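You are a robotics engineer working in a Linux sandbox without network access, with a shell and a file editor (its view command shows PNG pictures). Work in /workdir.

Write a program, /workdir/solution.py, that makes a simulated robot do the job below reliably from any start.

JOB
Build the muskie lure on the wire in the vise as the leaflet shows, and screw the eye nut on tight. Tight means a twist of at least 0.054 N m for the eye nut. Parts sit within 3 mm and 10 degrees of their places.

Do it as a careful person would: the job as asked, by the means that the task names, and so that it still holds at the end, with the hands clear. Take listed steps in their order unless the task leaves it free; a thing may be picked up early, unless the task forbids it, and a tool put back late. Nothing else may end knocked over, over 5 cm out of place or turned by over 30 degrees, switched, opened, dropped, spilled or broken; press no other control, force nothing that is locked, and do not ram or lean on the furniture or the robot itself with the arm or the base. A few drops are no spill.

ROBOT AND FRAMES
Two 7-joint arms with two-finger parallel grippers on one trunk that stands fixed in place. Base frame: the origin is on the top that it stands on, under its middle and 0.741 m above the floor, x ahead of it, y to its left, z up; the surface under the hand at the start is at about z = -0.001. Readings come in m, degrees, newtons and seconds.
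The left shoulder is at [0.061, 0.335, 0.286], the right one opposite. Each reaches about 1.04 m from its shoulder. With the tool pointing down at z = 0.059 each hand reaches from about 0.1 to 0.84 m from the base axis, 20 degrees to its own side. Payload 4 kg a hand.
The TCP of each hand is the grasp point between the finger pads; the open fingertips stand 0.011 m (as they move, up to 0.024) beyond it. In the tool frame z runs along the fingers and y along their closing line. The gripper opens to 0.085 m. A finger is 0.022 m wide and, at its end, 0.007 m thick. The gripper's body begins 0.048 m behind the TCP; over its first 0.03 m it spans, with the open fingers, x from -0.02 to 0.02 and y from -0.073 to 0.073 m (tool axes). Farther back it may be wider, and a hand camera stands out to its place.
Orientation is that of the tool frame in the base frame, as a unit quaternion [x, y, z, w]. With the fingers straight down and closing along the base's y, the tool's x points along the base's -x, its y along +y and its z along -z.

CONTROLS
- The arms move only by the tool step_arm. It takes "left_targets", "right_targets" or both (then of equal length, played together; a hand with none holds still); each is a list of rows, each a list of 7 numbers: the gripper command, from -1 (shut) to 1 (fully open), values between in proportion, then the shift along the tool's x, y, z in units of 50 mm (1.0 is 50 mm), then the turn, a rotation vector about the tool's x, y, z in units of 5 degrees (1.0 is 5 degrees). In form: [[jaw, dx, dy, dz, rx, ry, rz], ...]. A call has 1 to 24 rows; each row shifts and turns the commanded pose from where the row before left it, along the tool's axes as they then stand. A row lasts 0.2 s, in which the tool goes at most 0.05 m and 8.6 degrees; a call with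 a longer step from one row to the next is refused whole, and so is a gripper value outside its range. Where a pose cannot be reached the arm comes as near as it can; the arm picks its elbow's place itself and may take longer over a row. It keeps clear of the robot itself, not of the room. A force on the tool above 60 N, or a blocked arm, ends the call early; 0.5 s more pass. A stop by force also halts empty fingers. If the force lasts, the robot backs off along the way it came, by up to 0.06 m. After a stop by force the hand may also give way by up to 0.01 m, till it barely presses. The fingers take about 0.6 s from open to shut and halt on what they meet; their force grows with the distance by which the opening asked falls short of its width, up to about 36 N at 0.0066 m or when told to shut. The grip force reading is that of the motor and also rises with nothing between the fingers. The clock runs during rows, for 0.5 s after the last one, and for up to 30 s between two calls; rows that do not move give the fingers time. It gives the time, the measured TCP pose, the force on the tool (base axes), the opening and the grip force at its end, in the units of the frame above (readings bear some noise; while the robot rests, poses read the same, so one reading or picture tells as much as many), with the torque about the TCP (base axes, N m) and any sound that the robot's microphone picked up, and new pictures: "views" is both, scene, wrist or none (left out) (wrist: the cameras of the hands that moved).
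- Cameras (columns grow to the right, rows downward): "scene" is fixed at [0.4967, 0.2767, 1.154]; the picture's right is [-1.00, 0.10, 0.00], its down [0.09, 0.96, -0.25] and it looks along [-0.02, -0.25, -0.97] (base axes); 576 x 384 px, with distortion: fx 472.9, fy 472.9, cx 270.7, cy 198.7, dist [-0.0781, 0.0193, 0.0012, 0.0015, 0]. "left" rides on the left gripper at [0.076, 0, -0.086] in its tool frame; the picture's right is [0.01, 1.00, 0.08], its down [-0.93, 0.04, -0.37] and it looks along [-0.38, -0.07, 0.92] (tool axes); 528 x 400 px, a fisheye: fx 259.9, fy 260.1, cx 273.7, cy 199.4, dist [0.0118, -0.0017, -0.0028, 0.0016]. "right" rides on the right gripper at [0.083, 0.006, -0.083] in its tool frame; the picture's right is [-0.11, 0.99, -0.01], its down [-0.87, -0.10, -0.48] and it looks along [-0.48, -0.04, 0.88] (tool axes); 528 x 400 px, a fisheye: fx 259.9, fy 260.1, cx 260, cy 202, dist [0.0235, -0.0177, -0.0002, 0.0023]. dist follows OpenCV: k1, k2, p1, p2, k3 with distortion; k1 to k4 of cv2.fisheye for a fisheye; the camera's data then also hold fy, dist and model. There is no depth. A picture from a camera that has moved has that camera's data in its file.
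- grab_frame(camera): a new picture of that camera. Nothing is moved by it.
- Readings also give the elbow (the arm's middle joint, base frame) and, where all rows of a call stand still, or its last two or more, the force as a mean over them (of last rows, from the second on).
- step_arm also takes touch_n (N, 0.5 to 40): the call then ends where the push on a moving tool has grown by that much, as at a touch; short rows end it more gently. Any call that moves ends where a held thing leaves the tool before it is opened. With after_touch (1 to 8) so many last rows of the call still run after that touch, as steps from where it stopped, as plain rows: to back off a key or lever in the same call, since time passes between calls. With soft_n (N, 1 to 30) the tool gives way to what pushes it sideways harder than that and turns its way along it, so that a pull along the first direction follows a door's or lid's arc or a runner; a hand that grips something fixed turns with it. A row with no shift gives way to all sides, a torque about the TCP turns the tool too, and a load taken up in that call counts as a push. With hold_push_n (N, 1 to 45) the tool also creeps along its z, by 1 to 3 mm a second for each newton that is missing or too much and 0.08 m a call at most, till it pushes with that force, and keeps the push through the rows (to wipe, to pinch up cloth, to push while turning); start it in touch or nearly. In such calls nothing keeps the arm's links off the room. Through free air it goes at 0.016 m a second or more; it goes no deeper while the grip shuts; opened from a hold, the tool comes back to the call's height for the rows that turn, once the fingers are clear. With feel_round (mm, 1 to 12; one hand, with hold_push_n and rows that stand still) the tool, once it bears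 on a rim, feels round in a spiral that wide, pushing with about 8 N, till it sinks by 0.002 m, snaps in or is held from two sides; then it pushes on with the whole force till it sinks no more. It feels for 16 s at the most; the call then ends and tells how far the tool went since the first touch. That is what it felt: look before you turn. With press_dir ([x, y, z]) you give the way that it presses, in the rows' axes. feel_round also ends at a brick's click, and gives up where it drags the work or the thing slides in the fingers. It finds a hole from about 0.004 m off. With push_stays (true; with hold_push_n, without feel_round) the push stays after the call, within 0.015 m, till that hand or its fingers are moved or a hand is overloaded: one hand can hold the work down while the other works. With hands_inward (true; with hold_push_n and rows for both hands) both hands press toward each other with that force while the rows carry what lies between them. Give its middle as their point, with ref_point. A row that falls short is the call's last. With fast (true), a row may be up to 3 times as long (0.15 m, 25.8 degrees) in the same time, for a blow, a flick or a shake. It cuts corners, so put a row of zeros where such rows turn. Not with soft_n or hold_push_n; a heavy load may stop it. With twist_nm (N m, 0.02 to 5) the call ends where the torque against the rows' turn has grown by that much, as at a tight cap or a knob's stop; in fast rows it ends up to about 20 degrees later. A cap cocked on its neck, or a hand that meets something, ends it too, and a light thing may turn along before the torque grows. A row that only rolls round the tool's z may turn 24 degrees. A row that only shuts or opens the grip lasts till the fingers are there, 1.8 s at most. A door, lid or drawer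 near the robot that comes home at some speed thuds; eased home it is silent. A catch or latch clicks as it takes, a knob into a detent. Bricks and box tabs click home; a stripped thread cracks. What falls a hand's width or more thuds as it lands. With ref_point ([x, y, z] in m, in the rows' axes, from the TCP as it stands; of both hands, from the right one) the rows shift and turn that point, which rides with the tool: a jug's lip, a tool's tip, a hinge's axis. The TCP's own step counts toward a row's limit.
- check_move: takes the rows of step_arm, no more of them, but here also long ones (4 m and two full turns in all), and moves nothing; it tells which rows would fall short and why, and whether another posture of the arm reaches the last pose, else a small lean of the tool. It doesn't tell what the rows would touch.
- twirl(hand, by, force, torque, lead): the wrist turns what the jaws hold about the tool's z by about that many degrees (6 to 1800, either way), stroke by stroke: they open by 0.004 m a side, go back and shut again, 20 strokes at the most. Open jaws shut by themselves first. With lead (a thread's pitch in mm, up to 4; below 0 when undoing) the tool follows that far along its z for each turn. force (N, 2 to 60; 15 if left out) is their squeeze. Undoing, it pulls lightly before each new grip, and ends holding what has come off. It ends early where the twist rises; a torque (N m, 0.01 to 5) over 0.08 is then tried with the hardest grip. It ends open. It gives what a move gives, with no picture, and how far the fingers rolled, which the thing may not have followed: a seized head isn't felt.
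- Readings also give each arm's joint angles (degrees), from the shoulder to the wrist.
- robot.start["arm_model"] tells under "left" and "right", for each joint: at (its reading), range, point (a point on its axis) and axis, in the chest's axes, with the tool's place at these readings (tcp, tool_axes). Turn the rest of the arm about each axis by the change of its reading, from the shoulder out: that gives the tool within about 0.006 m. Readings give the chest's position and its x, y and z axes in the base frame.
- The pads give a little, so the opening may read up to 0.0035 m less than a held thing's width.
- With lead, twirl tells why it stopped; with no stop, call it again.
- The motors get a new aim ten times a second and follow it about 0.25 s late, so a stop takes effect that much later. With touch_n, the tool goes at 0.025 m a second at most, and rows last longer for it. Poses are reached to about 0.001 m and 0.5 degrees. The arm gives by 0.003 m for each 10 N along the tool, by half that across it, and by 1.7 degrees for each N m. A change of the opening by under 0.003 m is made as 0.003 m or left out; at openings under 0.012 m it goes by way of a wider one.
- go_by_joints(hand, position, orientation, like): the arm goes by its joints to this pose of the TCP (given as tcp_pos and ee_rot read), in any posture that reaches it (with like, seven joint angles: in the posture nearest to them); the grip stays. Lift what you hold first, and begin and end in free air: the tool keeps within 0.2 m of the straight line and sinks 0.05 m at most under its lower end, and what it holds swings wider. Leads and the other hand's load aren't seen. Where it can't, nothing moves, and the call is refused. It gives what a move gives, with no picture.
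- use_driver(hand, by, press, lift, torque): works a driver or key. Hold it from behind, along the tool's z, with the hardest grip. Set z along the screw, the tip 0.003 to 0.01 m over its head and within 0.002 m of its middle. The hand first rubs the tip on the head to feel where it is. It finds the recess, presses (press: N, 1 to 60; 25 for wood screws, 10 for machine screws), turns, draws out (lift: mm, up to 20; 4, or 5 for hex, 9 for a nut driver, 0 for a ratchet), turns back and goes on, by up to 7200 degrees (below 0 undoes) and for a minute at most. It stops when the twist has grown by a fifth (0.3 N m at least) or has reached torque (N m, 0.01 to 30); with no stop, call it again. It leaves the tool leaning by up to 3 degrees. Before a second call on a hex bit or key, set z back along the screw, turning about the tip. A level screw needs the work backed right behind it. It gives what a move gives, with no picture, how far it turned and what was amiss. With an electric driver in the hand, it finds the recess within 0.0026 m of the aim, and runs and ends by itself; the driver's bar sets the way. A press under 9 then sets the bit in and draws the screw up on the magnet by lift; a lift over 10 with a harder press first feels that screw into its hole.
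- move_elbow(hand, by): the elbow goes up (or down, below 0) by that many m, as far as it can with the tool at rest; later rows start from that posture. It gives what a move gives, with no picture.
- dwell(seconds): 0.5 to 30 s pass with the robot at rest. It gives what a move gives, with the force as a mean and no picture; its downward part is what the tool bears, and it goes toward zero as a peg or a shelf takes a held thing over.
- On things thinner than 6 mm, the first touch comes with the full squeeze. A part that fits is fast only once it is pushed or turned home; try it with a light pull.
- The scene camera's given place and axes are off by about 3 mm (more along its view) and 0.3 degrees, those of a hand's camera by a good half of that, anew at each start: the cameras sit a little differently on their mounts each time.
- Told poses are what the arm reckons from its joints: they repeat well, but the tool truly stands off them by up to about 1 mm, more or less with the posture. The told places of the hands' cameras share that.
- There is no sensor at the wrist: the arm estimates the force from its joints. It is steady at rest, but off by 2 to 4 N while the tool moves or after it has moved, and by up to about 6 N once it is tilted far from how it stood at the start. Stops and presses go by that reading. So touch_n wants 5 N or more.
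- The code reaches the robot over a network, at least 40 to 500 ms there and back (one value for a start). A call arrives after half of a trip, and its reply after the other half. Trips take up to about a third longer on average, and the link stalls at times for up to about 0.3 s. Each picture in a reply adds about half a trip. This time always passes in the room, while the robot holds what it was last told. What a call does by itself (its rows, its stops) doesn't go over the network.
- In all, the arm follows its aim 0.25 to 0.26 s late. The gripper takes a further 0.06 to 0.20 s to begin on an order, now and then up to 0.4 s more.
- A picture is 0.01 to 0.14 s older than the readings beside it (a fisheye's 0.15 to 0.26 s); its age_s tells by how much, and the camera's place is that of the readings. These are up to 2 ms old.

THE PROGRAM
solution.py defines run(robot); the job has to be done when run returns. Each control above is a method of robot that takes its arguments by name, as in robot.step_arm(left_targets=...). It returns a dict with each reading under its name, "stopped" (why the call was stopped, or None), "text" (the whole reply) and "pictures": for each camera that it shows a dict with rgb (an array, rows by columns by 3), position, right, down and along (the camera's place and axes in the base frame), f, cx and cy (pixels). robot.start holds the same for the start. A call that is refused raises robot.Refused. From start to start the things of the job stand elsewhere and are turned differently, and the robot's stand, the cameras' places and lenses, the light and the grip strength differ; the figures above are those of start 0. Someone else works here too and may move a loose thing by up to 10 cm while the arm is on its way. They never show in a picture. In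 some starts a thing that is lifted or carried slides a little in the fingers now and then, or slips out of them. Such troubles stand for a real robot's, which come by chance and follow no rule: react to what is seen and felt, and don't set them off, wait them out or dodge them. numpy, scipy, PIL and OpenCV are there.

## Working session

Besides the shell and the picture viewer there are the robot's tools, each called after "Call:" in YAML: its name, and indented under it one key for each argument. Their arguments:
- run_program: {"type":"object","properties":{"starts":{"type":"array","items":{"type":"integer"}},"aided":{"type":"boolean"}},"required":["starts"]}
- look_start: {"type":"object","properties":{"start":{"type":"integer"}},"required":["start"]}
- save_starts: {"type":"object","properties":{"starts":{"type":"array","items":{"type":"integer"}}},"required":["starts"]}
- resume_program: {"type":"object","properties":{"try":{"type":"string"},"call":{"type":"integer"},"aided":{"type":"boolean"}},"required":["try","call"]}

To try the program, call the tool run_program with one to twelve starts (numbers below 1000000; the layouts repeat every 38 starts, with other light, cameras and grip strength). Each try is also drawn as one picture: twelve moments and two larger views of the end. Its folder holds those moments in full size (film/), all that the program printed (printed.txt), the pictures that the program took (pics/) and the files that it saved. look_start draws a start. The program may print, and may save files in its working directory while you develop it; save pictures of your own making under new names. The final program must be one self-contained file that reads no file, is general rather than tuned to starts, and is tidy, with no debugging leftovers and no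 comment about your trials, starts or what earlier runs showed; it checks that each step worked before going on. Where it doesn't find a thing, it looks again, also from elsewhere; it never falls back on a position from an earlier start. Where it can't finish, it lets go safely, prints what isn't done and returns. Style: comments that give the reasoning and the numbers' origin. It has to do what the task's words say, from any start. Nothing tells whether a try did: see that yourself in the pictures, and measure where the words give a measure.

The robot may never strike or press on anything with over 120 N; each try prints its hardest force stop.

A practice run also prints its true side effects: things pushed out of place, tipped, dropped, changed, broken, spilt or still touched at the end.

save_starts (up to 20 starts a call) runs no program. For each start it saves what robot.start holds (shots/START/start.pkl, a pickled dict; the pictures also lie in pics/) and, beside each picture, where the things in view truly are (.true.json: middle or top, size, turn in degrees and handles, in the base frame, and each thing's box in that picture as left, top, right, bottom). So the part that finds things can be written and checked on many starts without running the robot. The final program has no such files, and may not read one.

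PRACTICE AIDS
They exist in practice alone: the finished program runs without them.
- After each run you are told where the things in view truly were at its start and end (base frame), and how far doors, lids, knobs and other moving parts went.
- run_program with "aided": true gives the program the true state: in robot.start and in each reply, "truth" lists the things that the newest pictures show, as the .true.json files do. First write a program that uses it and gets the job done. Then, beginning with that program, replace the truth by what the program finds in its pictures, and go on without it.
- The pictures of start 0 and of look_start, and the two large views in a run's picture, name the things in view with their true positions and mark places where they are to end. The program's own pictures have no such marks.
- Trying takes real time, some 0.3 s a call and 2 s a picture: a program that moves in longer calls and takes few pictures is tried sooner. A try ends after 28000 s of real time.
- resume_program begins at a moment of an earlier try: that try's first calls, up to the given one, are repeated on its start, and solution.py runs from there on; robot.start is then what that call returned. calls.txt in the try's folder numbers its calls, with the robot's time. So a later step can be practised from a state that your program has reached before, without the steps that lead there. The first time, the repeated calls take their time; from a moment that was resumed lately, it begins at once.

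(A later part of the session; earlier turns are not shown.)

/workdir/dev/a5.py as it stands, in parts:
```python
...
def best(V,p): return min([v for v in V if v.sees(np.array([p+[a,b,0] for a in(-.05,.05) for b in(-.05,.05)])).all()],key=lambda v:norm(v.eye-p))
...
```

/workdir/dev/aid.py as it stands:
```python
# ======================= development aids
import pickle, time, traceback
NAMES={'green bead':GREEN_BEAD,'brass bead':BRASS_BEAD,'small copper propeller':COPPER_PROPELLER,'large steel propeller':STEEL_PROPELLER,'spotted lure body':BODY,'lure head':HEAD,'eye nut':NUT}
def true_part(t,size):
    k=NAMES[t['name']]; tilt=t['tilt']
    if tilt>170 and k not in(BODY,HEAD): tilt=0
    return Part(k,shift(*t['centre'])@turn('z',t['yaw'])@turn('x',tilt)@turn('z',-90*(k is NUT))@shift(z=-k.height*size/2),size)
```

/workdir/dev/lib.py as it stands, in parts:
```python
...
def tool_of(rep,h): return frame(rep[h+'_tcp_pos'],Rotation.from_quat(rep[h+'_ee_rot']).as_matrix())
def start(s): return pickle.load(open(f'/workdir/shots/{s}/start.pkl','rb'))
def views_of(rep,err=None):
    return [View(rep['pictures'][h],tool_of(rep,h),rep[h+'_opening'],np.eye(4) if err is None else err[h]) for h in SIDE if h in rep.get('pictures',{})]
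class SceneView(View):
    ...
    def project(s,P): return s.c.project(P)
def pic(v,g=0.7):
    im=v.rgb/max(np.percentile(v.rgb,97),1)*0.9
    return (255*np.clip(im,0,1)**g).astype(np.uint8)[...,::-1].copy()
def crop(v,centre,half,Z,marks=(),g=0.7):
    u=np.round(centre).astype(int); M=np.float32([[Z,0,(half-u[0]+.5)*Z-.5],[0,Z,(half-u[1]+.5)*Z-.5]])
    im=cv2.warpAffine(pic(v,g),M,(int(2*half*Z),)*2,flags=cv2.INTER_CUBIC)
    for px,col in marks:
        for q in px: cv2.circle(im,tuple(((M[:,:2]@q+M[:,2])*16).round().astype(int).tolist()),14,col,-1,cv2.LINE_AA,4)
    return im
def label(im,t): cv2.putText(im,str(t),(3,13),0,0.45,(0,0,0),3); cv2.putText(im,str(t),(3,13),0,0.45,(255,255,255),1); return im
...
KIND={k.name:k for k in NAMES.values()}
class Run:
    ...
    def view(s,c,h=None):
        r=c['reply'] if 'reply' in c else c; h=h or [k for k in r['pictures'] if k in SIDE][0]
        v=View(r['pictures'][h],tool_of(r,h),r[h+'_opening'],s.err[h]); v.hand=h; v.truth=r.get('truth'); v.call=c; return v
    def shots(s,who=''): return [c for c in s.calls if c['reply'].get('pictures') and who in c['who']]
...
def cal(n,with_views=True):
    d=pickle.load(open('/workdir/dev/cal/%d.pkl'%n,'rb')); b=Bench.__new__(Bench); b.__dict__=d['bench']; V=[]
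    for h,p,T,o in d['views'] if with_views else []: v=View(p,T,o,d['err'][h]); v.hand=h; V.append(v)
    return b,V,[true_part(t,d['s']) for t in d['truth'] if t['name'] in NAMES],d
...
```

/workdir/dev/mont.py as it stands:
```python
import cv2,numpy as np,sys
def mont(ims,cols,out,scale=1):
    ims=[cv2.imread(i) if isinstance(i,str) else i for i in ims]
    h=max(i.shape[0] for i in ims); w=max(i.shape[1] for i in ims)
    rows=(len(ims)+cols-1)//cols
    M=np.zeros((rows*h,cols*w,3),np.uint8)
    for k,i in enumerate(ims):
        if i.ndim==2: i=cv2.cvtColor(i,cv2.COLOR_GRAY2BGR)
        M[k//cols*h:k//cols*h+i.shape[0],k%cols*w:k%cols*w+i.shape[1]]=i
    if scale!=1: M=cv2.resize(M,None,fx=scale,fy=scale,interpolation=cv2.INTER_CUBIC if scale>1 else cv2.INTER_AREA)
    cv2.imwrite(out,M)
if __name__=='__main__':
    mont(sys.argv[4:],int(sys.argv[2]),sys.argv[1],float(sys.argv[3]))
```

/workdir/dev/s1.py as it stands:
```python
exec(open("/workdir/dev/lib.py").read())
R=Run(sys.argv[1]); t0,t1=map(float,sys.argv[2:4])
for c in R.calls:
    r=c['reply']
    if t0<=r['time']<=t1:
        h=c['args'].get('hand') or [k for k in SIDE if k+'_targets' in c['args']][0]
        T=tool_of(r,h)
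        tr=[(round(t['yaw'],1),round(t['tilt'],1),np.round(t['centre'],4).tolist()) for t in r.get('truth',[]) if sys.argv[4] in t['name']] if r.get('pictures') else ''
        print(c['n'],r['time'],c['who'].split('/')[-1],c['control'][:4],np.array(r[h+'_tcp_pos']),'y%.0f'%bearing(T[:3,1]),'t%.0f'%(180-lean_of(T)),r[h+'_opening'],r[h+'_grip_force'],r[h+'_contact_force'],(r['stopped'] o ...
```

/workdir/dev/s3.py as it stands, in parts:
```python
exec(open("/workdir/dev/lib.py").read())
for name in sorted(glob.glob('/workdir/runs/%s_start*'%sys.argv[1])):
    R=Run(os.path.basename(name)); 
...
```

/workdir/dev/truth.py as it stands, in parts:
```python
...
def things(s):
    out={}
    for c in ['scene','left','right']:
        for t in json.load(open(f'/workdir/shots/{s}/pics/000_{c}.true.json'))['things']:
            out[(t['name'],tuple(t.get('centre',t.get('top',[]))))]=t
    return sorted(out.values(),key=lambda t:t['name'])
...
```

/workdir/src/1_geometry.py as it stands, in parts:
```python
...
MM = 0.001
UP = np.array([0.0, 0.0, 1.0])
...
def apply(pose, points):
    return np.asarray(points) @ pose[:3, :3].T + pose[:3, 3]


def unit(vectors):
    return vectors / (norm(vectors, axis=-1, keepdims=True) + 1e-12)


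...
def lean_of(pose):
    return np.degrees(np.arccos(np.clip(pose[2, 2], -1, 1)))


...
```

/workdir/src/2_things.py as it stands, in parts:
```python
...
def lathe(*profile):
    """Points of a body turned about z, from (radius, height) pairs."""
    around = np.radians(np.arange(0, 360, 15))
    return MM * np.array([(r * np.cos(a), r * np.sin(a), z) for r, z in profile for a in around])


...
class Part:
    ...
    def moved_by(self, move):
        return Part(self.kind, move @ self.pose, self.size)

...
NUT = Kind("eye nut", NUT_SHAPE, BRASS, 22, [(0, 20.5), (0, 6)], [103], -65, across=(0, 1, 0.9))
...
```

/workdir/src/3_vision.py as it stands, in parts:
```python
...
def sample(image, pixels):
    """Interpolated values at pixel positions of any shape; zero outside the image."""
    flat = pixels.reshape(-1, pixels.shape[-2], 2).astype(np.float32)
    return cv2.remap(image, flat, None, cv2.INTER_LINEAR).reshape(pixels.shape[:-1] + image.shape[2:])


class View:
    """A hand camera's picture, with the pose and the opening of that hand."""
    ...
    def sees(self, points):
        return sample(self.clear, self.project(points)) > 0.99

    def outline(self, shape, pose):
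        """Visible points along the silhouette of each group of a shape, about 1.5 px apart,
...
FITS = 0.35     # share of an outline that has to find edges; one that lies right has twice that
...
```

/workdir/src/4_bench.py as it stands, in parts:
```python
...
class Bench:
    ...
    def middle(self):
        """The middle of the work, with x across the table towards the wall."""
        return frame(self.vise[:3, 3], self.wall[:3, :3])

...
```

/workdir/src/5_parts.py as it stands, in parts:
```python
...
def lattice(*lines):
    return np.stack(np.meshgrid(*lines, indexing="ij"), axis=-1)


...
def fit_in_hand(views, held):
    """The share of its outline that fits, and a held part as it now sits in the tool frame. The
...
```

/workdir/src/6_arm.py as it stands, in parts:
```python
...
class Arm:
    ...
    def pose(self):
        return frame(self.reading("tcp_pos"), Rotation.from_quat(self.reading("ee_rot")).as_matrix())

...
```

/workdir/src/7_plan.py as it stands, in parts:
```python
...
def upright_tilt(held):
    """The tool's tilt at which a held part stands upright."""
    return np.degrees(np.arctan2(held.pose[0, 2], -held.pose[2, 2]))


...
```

Call:
save_starts:
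  starts: [180,181,182,183,184,185,186,187,188,189,190,191,192,193,194,195,196,197,198,199]

```text
shots/180: start.pkl, pics/000_scene.true.json, pics/000_right.true.json, pics/000_left.true.json
shots/181: start.pkl, pics/000_scene.true.json, pics/000_right.true.json, pics/000_left.true.json
shots/182: start.pkl, pics/000_scene.true.json, pics/000_right.true.json, pics/000_left.true.json
shots/183: start.pkl, pics/000_scene.true.json, pics/000_right.true.json, pics/000_left.true.json
shots/184: start.pkl, pics/000_scene.true.json, pics/000_right.true.json, pics/000_left.true.json
shots/185: start.pkl, pics/000_scene.true.json, pics/000_right.true.json, pics/000_left.true.json
shots/186: start.pkl, pics/000_scene.true.json, pics/000_right.true.json, pics/000_left.true.json
shots/187: start.pkl, pics/000_scene.true.json, pics/000_right.true.json, pics/000_left.true.json
shots/188: start.pkl, pics/000_scene.true.json, pics/000_right.true.json, pics/000_left.true.json
shots/189: start.pkl, pics/000_scene.true.json, pics/000_right.true.json, pics/000_left.true.json
shots/190: start.pkl, pics/000_scene.true.json, pics/000_right.true.json, pics/000_left.true.json
shots/191: start.pkl, pics/000_scene.true.json, pics/000_right.true.json, pics/000_left.true.json
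shots/192: start.pkl, pics/000_scene.true.json, pics/000_right.true.json, pics/000_left.true.json
shots/193: start.pkl, pics/000_scene.true.json, pics/000_right.true.json, pics/000_left.true.json
shots/194: start.pkl, pics/000_scene.true.json, pics/000_right.true.json, pics/000_left.true.json
shots/195: start.pkl, pics/000_scene.true.json, pics/000_right.true.json, pics/000_left.true.json
shots/196: start.pkl, pics/000_scene.true.json, pics/000_right.true.json, pics/000_left.true.json
shots/197: start.pkl, pics/000_scene.true.json, pics/000_right.true.json, pics/000_left.true.json
shots/198: start.pkl, pics/000_scene.true.json, pics/000_right.true.json, pics/000_left.true.json
shots/199: start.pkl, pics/000_scene.true.json, pics/000_right.true.json, pics/000_left.true.json
```

```bash
cd /workdir/dev && cat truth.py; cat > s6.py <<'E'
exec(open("/workdir/dev/lib.py").read())
rows=[]
for s in list(range(40))+list(range(100,200)):
    b,_,P,d=cal(s%38,False); st=start(s); T=[t for t in things(s) if t['name'] in NAMES]
    dz=np.median([t['centre'][2]-min(P,key=lambda p:norm(p.middle[:2]-t['centre'][:2])).middle[2] for t in T])
    V=views_of(st); v=max(V,key=lambda v:sum(v.sees(np.array([x[:3,3] for x in b.boards]+[p.middle for p in P]))))
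    def col(pts):
        pts=np.asarray(pts)+dz*UP; ok=v.sees(pts)
        return np.median(sample(v.tints,v.project(pts))[ok],axis=0) if ok.any() else np.full(3,np.nan)
    g=lattice(np.linspace(-.06,.06,7),np.linspace(-.06,.06,7),[0.014]).reshape(-1,3)
    tab=col(apply(b.vise,lattice(np.linspace(-.2,.2,9),[-.15,-.12,.12,.15],[0]).reshape(-1,3)))
    r=dict(s=s,tab=tab,b=[col(apply(x,g))-tab for x in b.boards],vise=col(apply(b.vise,[(x,y,.01) for x in(-.028,.028) for y in(-.022,.022)]))-tab)
    for p in P: r[p.kind.name]=col(apply(p.model,lathe((4.5,p.kind.height/MM*(1 if p.kind is not NUT else .3)))))-tab
    rows.append(r)
pickle.dump(rows,open('colours.pkl','wb'))
B=np.array([r['b'] for r in rows]); S=np.array([r['s'] for r in rows])
print('board',np.nanpercentile(B.reshape(-1,3),[0,5,50,95,100],axis=0).round(2).T)
c=np.nanmin(np.sqrt(B**2@(4,4,1)),axis=1); k=np.argsort(c)[:14]; print('low board',[(int(a),round(float(x),2)) for a,x in zip(S[k],c[k])])
X=np.array([r['vise'] for r in rows]); print('vise',np.nanpercentile(X,[0,5,50,95,100],axis=0).round(2).T)
for k in KIND.values():
    X=np.array([r[k.name] for r in rows]); cs=X[:,:2]@unit(k.tint); o=np.argsort(cs)[:7]
    print(k.name,k.tint,np.nanpercentile(X[:,:2],[2,50,98],axis=0).round(2).T.tolist(),[(int(a),round(float(x),2)) for a,x in zip(S[o],cs[o])])
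X=np.array([r['tab'] for r in rows]); 
for i in range(3): o=np.argsort(X[:,i]); o=o[~np.isnan(X[o,i])]; print('tab',i,S[o[:5]],X[o[:5],i].round(2),S[o[-5:]],X[o[-5:],i].round(2))
E
python s6.py 2>&1 | grep -v Warn
```

```text
import json,glob,numpy as np
def things(s):
    out={}
    for c in ['scene','left','right']:
        for t in json.load(open(f'/workdir/shots/{s}/pics/000_{c}.true.json'))['things']:
            out[(t['name'],tuple(t.get('centre',t.get('top',[]))))]=t
    return sorted(out.values(),key=lambda t:t['name'])
if __name__=='__main__':
    import sys
    for s in range(int(sys.argv[1]),int(sys.argv[2])):
        print('---',s)
        for t in things(s):
            print('  ',t['name'],{k:v for k,v in t.items() if k not in('name','box')}.values().__repr__()[13:-2])
board [[-0.22 -0.16 -0.06  0.04  0.07]
 [-0.42 -0.22 -0.05  0.15  0.31]
 [ 0.02  0.19  0.38  0.57  0.68]]
low board [(109, 0.03), (148, 0.18), (149, 0.19), (119, 0.19), (141, 0.21), (18, 0.22), (19, 0.24), (180, 0.24), (5, 0.25), (2, 0.25), (145, 0.27), (24, 0.27), (168, 0.28), (186, 0.28)]
vise [[-0.42 -0.35 -0.25 -0.15 -0.13]
 [ 0.04  0.11  0.24  0.42  0.54]
 [-0.78 -0.63 -0.34 -0.05  0.17]]
green bead (-0.6, -0.05) [[-0.76, -0.46, -0.12], [-0.46, -0.14, 0.08]] [(119, 0.03), (168, 0.09), (179, 0.12), (155, 0.13), (32, 0.13), (16, 0.14), (166, 0.15)]
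brass bead (0.03, -0.35) [[-0.08, 0.02, 0.12], [-0.6, -0.26, -0.03]] [(32, 0.03), (28, 0.03), (163, 0.03), (130, 0.03), (192, 0.05), (122, 0.05), (18, 0.07)]
copper propeller (0.3, -0.2) [[0.04, 0.23, 0.38], [-0.55, -0.23, 0.05]] [(6, 0.04), (18, 0.08), (130, 0.1), (12, 0.11), (26, 0.11), (23, 0.11), (32, 0.13)]
steel propeller (-0.13, 0.1) [[-0.25, -0.12, -0.01], [-0.05, 0.15, 0.39]] [(21, -0.09), (129, -0.03), (173, -0.02), (23, -0.0), (109, 0.0), (137, 0.01), (148, 0.03)]
spotted body (0, -0.8) [[-0.13, 0.01, 0.14], [-2.33, -0.65, -0.13]] [(32, 0.07), (163, 0.11), (168, 0.12), (128, 0.14), (130, 0.15), (117, 0.2), (193, 0.22)]
red head (0.85, 0) [[0.22, 0.66, 1.09], [-0.57, 0.05, 0.48]] [(163, 0.17), (13, 0.18), (144, 0.19), (187, 0.24), (127, 0.25), (30, 0.27), (16, 0.3)]
eye nut (0.03, -0.35) [[-0.08, 0.08, 0.24], [-0.98, -0.4, -0.13]] [(141, -0.05), (164, 0.07), (163, 0.13), (30, 0.13), (146, 0.14), (32, 0.15), (35, 0.15)]
tab 0 [126 172 168 151 142] [0.06 0.06 0.07 0.09 0.09] [ 37 153  22 118 176] [0.37 0.37 0.38 0.42 0.42]
tab 1 [100 164 122 191 125] [-0.62 -0.6  -0.55 -0.54 -0.54] [144  26 142  23  14] [-0.08 -0.08 -0.08 -0.05  0.01]
tab 2 [159 101 192 143 105] [4.28 4.33 4.42 4.44 4.45] [  6 148 111 109  18] [5.06 5.06 5.06 5.07 5.2 ]
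```

```bash
cd /workdir/dev
python - <<'E'
exec(open("/workdir/dev/lib.py").read())
ims=[]
for s in (109,148,119,163,130,168):
    b,_,P,d=cal(s%38,False); V=views_of(start(s)); v=max(V,key=lambda v:sum(v.sees(np.array([x[:3,3] for x in b.boards]+[p.middle for p in P]))))
    ims.append(label(pic(v,1),s))
cv2.imwrite('/workdir/view/a.png',np.vstack([np.hstack(ims[:3]),np.hstack(ims[3:])]))
E
```

```text
(no output)
```

View /workdir/view/a.png

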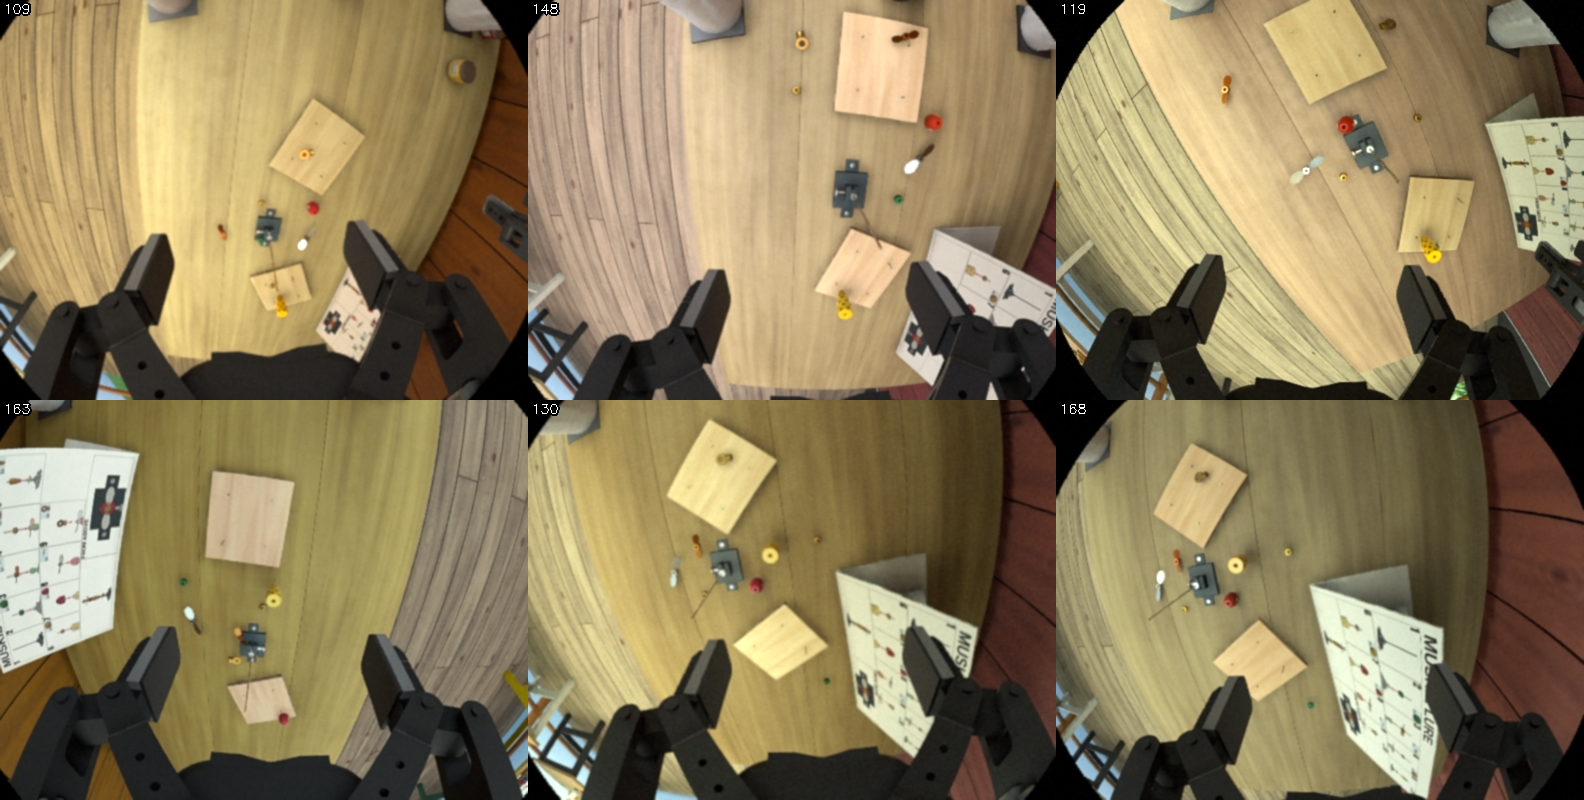

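```bash
cd /workdir/dev && python s1.py 025_start83 372 390 brass | cut -c1-200; echo; python s1.py 025_start77 568 584 head | cut -c1-170; cat > s7.py <<'E'
exec(open("/workdir/dev/lib.py").read())
for name in sorted(glob.glob('/workdir/runs/%s_start*'%sys.argv[1])):
    R=Run(os.path.basename(name)); 
    if not hasattr(R,'bench'): continue
    out=[]
    for i,c in enumerate(R.calls[:-1]):
        n=R.calls[i+1]
        if c['held'] and not n['held'] and 'thread' in n['who']:
            h=list(c['held'])[0]; p=R.calls[i-1]['reply']; r=c['reply']
            dF=np.subtract(p[h+'_contact_force'],r[h+'_contact_force']); T=tool_of(p,h)
            out.append('%s t%.0f F%.0f/%.0f'%(c['held'][h][0][:3],180-lean_of(T),norm(dF[:2]),dF[2]))
    print(name[-2:],' | '.join(out))
E
python s7.py 025
```

```text
189 373.6 hover go_b [ 0.2444 -0.0211  0.2677] y-169 t16 0.0156 42.2 [-0.6, 0.7, -1.3]  
190 374.6 hover step [ 0.2443 -0.0212  0.2674] y-169 t16 0.0156 42.9 [-0.7, 0.8, -1.2]  
191 375.8 hover step [ 0.2443 -0.0212  0.2675] y-169 t16 0.0156 42.3 [-0.7, 0.7, -1.2]  [(13.0, 20, [0.244, -0.019, 0.246]), (-142.0, 0, [0.158, -0.102, -0.001])]
192 377.1 find_tip step [ 0.2442 -0.0217  0.2504] y-169 t16 0.0156 43.2 [1.1, 1.5, -0.5]  
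193 378.0 find_tip step [ 0.2446 -0.0207  0.2463] y-169 t16 0.0156 42.4 [0.7, 0.7, 1.0]  
194 378.9 find_tip step [ 0.2446 -0.0207  0.245 ] y-169 t16 0.0156 43.2 [1.5, 1.4, -0.1]  
195 379.9 find_tip step [ 0.2443 -0.0205  0.2438] y-169 t16 0.0156 42.6 [0.7, 0.9, 0.8]  
196 380.8 find_tip step [ 0.2445 -0.0208  0.2427] y-169 t16 0.0152 42.6 [-0.3, 0.6, 1.0]  
197 381.7 find_tip step [ 0.2447 -0.0208  0.2417] y-169 t16 0.0152 42.7 [1.5, 1.0, 0.1]  
198 382.7 find_tip step [ 0.2444 -0.0204  0.2404] y-169 t16 0.0152 42.6 [0.8, 0.4, 1.5]  
199 383.6 find_tip step [ 0.2444 -0.0205  0.2389] y-169 t16 0.0152 42.9 [0.4, 0.1, 1.8]  
200 384.5 find_tip step [ 0.2445 -0.0211  0.2382] y-169 t16 0.0152 42.9 [-0.5, -1.0, 3.6]  
201 385.5 find_tip step [ 0.2446 -0.0212  0.2357] y-169 t16 0.0152 42.9 [1.2, -0.6, 2.1]  
202 386.9 thread step [ 0.2442 -0.0212  0.2312] y-169 t16 0.0152 42.3 [1.6, 1.2, 0.1] stopped in row 3 (right hand): the force 
203 388.2 thread step [ 0.2444 -0.0212  0.2321] y-169 t16 0.0232 0.0 [-0.1, 1.4, -2.0]  
204 389.6 thread step [ 0.2419 -0.0103  0.2704] y-169 t16 0.0232 0.0 [1.4, -1.8, -3.2]  

321 568.9 hover step [0.2585 0.1568 0.2538] y24 t35 0.0295 25.9 [-0.6, 2.3, 0.3]  [(35.0, 0, [0.256, 0.162, 0.243])]
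322 570.1 find_tip step [0.2583 0.1573 0.235 ] y24 t35 0.0295 26.2 [0.0, 1.2, 2.0]  
323 571.1 find_tip step [0.2591 0.1569 0.2319] y24 t36 0.0295 25.9 [0.0, 1.4, 1.9]  
324 572.0 find_tip step [0.2595 0.1572 0.2308] y24 t36 0.0295 26.1 [0.0, 1.8, 2.1]  
325 573.0 find_tip step [0.2594 0.157  0.2297] y24 t36 0.0295 25.8 [0.4, 1.6, 2.0]  
326 573.9 find_tip step [0.2584 0.1578 0.2283] y24 t36 0.0295 26.1 [0.4, 1.7, 1.7]  
327 575.2 find_tip step [0.2585 0.1574 0.227 ] y24 t36 0.0295 25.8 [0.3, 1.7, 1.4]  
328 576.2 find_tip step [0.2585 0.1576 0.2265] y24 t36 0.0295 25.8 [0.5, 1.5, 2.4]  
329 577.1 find_tip step [0.2591 0.1574 0.226 ] y24 t36 0.0295 25.5 [0.5, 0.9, 3.7]  
330 578.0 find_tip step [0.2592 0.1574 0.2259] y24 t36 0.0295 26.1 [-0.4, -1.4, 6.5]  
331 579.0 find_tip step [0.2594 0.1575 0.226 ] y24 t36 0.0295 26.0 [-0.1, -0.6, 3.2]  
332 580.1 find_tip step [0.2595 0.1578 0.2262] y24 t36 0.0295 25.4 [0.2, -0.4, 2.6]  [(35.0, 1, [0.257, 0.163, 0.216])]
333 581.2 find_tip step [0.2585 0.1579 0.2378] y24 t36 0.0295 25.9 [1.4, 1.6, -1.3]  
334 582.1 find_tip step [0.2578 0.1592 0.2354] y24 t36 0.0295 25.6 [1.4, 1.1, -0.9]  
335 583.1 find_tip step [0.2582 0.1594 0.2306] y24 t36 0.0295 26.1 [0.9, 1.9, 0.0]  
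336 584.0 find_tip step [0.2583 0.1595 0.23  ] y24 t36 0.0295 26.0 [0.1, 2.1, 0.2]  
76 gre t61 F1/-0 | cop t52 F2/2 | bra t61 F0/0 | spo t44 F0/-0 | bra t24 F0/-0 | red t3 F0/-0 | ste t28 F0/-0 | eye t61 F2/-0
77 gre t53 F3/0 | cop t42 F0/-0 | bra t53 F0/0 | spo t44 F0/-0 | bra t24 F0/0 | red t36 F0/-0 | ste t1 F0/0 | eye t69 F0/0
78 gre t46 F2/2 | cop t43 F0/-0 | bra t44 F0/-0 | spo t44 F0/-0 | bra t35 F0/0 | red t1 F2/-0 | ste t0 F1/-1 | eye t42 F3/-0
79 gre t53 F0/-0 | cop t52 F3/2
80 gre t61 F1/-0 | cop t44 F2/0 | bra t44 F0/-0 | spo t12 F0/-0 | bra t24 F0/-0 | red t26 F2/0 | ste t8 F2/-0 | eye t44 F0/0
81 gre t45 F3/2 | cop t43 F1/-0 | bra t53 F0/-0 | spo t1 F0/-0 | bra t35 F0/0 | red t12 F3/1 | ste t1 F1/1 | eye t83 F1/3
83 gre t53 F0/0 | cop t43 F1/2 | bra t16 F2/2 | spo t46 F4/2 | bra t25 F0/-0 | red t1 F1/1 | ste t13 F0/-0 | eye t77 F0/0
84 gre t53 F3/2 | cop t42 F2/0 | bra t53 F0/-0 | spo t0 F0/-0 | bra t24 F0/-0 | red t34 F1/-1 | ste t2 F0/-0 | eye t70 F0/1
85 gre t44 F4/2 | cop t45 F2/1
88 gre t61 F0/0 | cop t40 F0/0 | bra t44 F3/0 | spo t1 F1/-0 | bra t25 F0/0 | red t24 F0/0 | ste t0 F0/-0 | eye t59 F0/0
89 gre t53 F1/-0
```

```bash
cd /workdir/dev && cat > s8.py <<'E'
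exec(open("/workdir/dev/lib.py").read())
def cases(pat):
  for name in sorted(glob.glob('/workdir/runs/%s'%pat)):
    R=Run(os.path.basename(name)); 
    if not hasattr(R,'bench'): continue
    for c in R.shots():
        if not c['held'] or 'truth' not in c['reply']: continue
        h=list(c['held'])[0]; k,P=c['held'][h]; v=R.view(c,h); held=Part(KIND[k],P,R.bench.size)
        ts=[t for t in v.truth if NAMES.get(t['name']) is held.kind and norm(t['centre']-held.moved_by(v.tool).middle)<.03]
        if ts: yield R,c,v,held,ts[0]
def swing(p): return (upright_tilt(p)+90)%180-90
if __name__=='__main__':
  for R,c,v,held,t in cases(sys.argv[1]):
    tp=true_part(t,held.size).moved_by(inv(v.tool)); share,new=fit_in_hand([v],held)
    e0=(tp.middle-held.middle)*1e3; e1=(tp.middle-new.middle)*1e3; a0=swing(tp)-swing(held); a1=swing(tp)-swing(new)
    if held.kind is not NUT and (norm(e0)>3 or norm(e1)>2 or abs(a0)>3 or abs(a1)>3 or share<.55): print(R.dir[-2:],'%.0f'%c['reply']['time'],held.kind.name[:6],'share %.2f'%share,'before',e0.round(1),'%.0f'%a0,'after',e1.round(1),'%.0f'%a1)
E
python s8.py '025*'
```

```text
76 963 spotte share 0.66 before [-2.2  0.5  0.9] -0 after [-2.4  0.5  1.2] 1
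76 973 spotte share 0.63 before [-3.1  0.   1.3] 1 after [-2.9 -0.2  1.2] 0
76 1204 red he share 0.79 before [ 0.3 -0.5  0.7] -0 after [ 0.4 -0.5  0.7] -3
77 453 spotte share 0.60 before [-0.6  0.5 -0.6] -0 after [ 3.4  0.5 -4.5] -1
77 457 spotte share 0.73 before [ 3.6  0.1 -4. ] -0 after [ 3.4  0.1 -4. ] 0
77 590 red he share 0.77 before [-1.4  0.6  1.1] -1 after [-1.5  0.7  1.4] -1
78 422 spotte share 0.80 before [ 1.8  0.3 -1.5] 0 after [ 2.3  0.3 -1.7] -0
80 936 brass  share 0.75 before [-0.4 -0.1 -1.9] 3 after [ 0.5 -0.  -1.3] 3
80 983 red he share 0.61 before [0.9 0.2 0.4] 3 after [0.8 0.4 0.3] 3
80 1040 steel  share 0.46 before [-0.1  0.7 -0.8] 0 after [-3.   0.7  3.4] 4
80 1043 steel  share 0.78 before [-2.7  0.3  3.9] 0 after [-2.5  0.4  3.9] 1
80 1051 steel  share 0.64 before [-2.5 -0.1  3.5] 0 after [-2.9 -0.2  3.3] -1
81 434 spotte share 0.65 before [ 1.1  0.2 -2.4] -0 after [ 0.8  0.4 -2.4] 0
83 371 brass  share 0.69 before [-0.1 -0.1 -0.8] -0 after [ 2.7 -0.3 -1.8] 20
83 376 brass  share 0.87 before [ 1.8 -0.3 -2.1] 20 after [ 1.3 -0.2 -2.6] 20
83 426 spotte share 0.72 before [ 1.8  0.4 -0.5] -1 after [ 3.1  0.4 -0.4] -3
83 571 red he share 0.75 before [ 1.3  0.2 -0.9] -0 after [ 2.   0.2 -0.4] -1
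84 376 brass  share 0.85 before [ 1.  -1.9 -0. ] -0 after [ 0.8 -1.9  0.2] -1
88 338 copper share 0.70 before [-0.7 -0.7  1.2] -0 after [-0.6 -0.6  5.5] -4
88 342 copper share 0.69 before [-1.  -0.   5.1] -0 after [-0.   0.   5.9] -3
88 350 copper share 0.76 before [-0.  -0.2  5.8] 0 after [-0.4 -0.3  5.5] 2
88 427 brass  share 0.56 before [-1.6  0.4 -0.4] 1 after [-2.1  0.4 -0.8] 1
88 438 brass  share 0.57 before [-2.3 -0.6 -0.8] 1 after [-2.2 -0.5 -0.7] 1
```

```bash
cd /workdir/dev && cat > s9.py <<'E'
__name__='x'; exec(open("/workdir/dev/s8.py").read())
ims=[]
for run,tt in [(77,453),(80,1040),(83,371),(88,338),(88,427),(83,426)]:
  for R,c,v,held,t in cases('025_start%d'%run):
    if abs(c['reply']['time']-tt)<.6:
        share,new=fit_in_hand([v],held); o=lambda p:v.outline(p.kind.shape,v.tool@p.model)[1]
        FITS0=FITS; FITS=0; s0,first=fit_in_hand([v],held); FITS=FITS0
        h=max(np.ptp(o(held),axis=0).max()*.7,30)
        ims.append(label(cv2.resize(crop(v,o(held).mean(0),h,400/2/h,[(o(held),(0,255,0)),(o(new),(0,0,255))]),(400,400)),'%d first %.2f chosen %.2f'%(run,s0,share)))
cv2.imwrite('/workdir/view/a.png',np.vstack([np.hstack(ims[:3]),np.hstack(ims[3:])]))
E
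python s9.py
```

```text
(no output)
```

View /workdir/view/a.png

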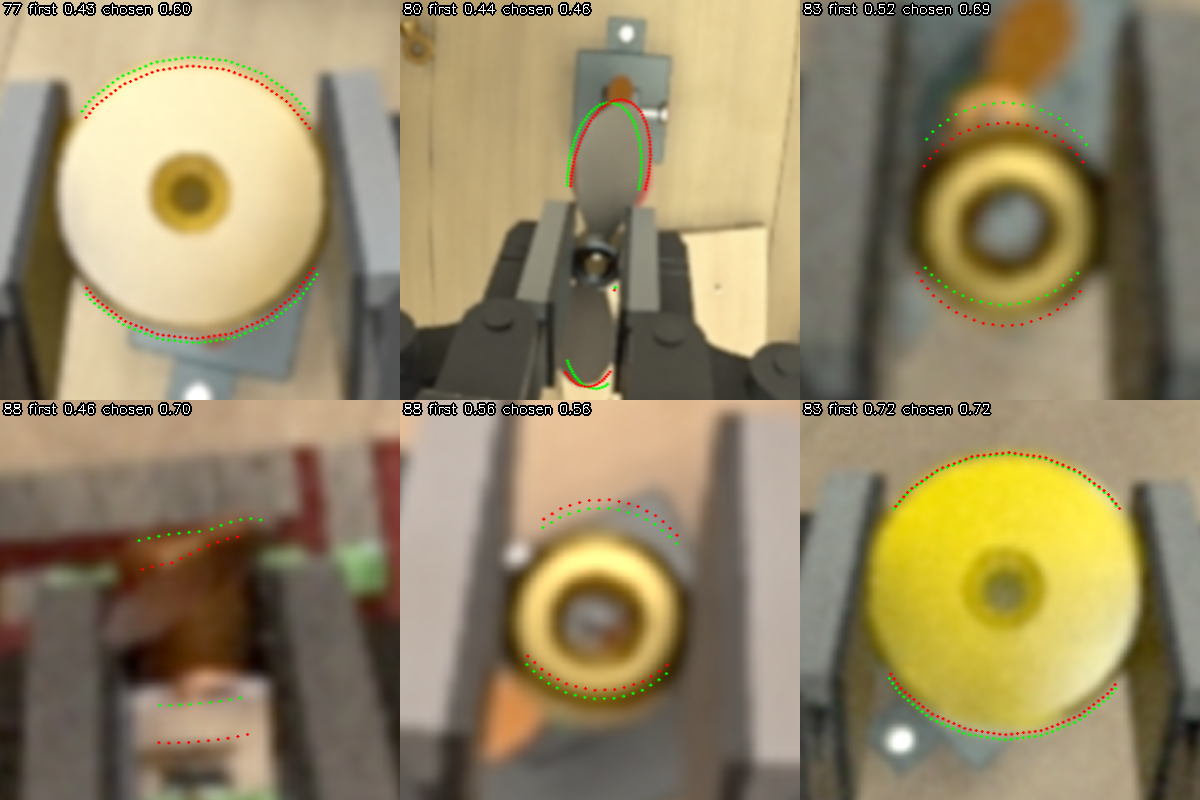

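```bash
cd /workdir/dev && cat > s10.py <<'E'
__name__='x'; exec(open("/workdir/dev/s8.py").read())
C=[]
for R,c,v,held,t in cases('025*'):
    C.append((R.dir[-2:],c['reply']['time'],c['who'].split('/')[-1],c['reply']['pictures'][v.hand],v.tool,v.opening,R.err[v.hand],held.kind.name,held.pose,held.size,t))
pickle.dump(C,open('held.pkl','wb'))
from collections import defaultdict
prof=defaultdict(list); rs=np.arange(1,9,.1); ang=np.radians(np.arange(0,360,10))
for s,tm,who,p,T,o,e,k,P,size,t in C:
    v=View(p,T,o,e); part=Part(KIND[k],T@P,size)
    if part.kind is NUT or part.pose[:3,2]@unit(v.eye-part.middle)<.7: continue
    ring=MM*np.stack([rs[:,None]*np.cos(ang),rs[:,None]*np.sin(ang),0*rs[:,None]*ang+part.kind.height/MM],-1); best=None
    for dx in np.arange(-3,3.1,.25):
        for dy in np.arange(-3,3.1,.25):
            c=np.log(sample(v.rgb,v.project(apply(part.model,ring+(dx*MM,dy*MM,0))))+15).mean(1); g=np.gradient(c.sum(1)); q=(g[:50]**2).sum()
            if best is None or q>best[0]: best=q,g
    prof[k].append(best[1])
for k,g in prof.items():
    g=np.array(g); a=abs(g).mean(0); pk=[i for i in range(1,len(a)-1) if a[i]>=a[max(i-4,0):i+5].max()]
    print(k,len(g),[(round(rs[i],1),round(float(a[i]*10),1),round(float(g[:,i].mean()*10),1)) for i in pk])
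E
python s10.py | sed 's/np.float64//g'
```

```text
green bead 9 [((1.3), 0.6, -0.3), ((2.3), 0.7, -0.7), ((3.5), 1.1, 1.1), ((5.7), 1.0, -1.0), ((7.9), 1.0, 1.0)]
copper propeller 8 [((2.2), 1.4, -1.4), ((3.2), 2.8, 2.8), ((5.9), 2.2, -2.2)]
brass bead 19 [((2.2), 1.5, -1.5), ((3.5), 1.5, 1.3), ((5.6), 1.5, -1.4), ((6.9), 1.4, 1.4)]
red head 11 [((2.5), 1.0, -0.6), ((4.1), 1.4, 1.4), ((6.7), 1.0, -0.9)]
steel propeller 10 [((2.9), 1.6, 0.9), ((5.7), 1.2, -0.3), ((8.3), 0.3, 0.2)]
spotted body 8 [((2.0), 1.4, 1.4), ((4.1), 0.9, 0.8), ((8.2), 0.0, -0.0)]
```

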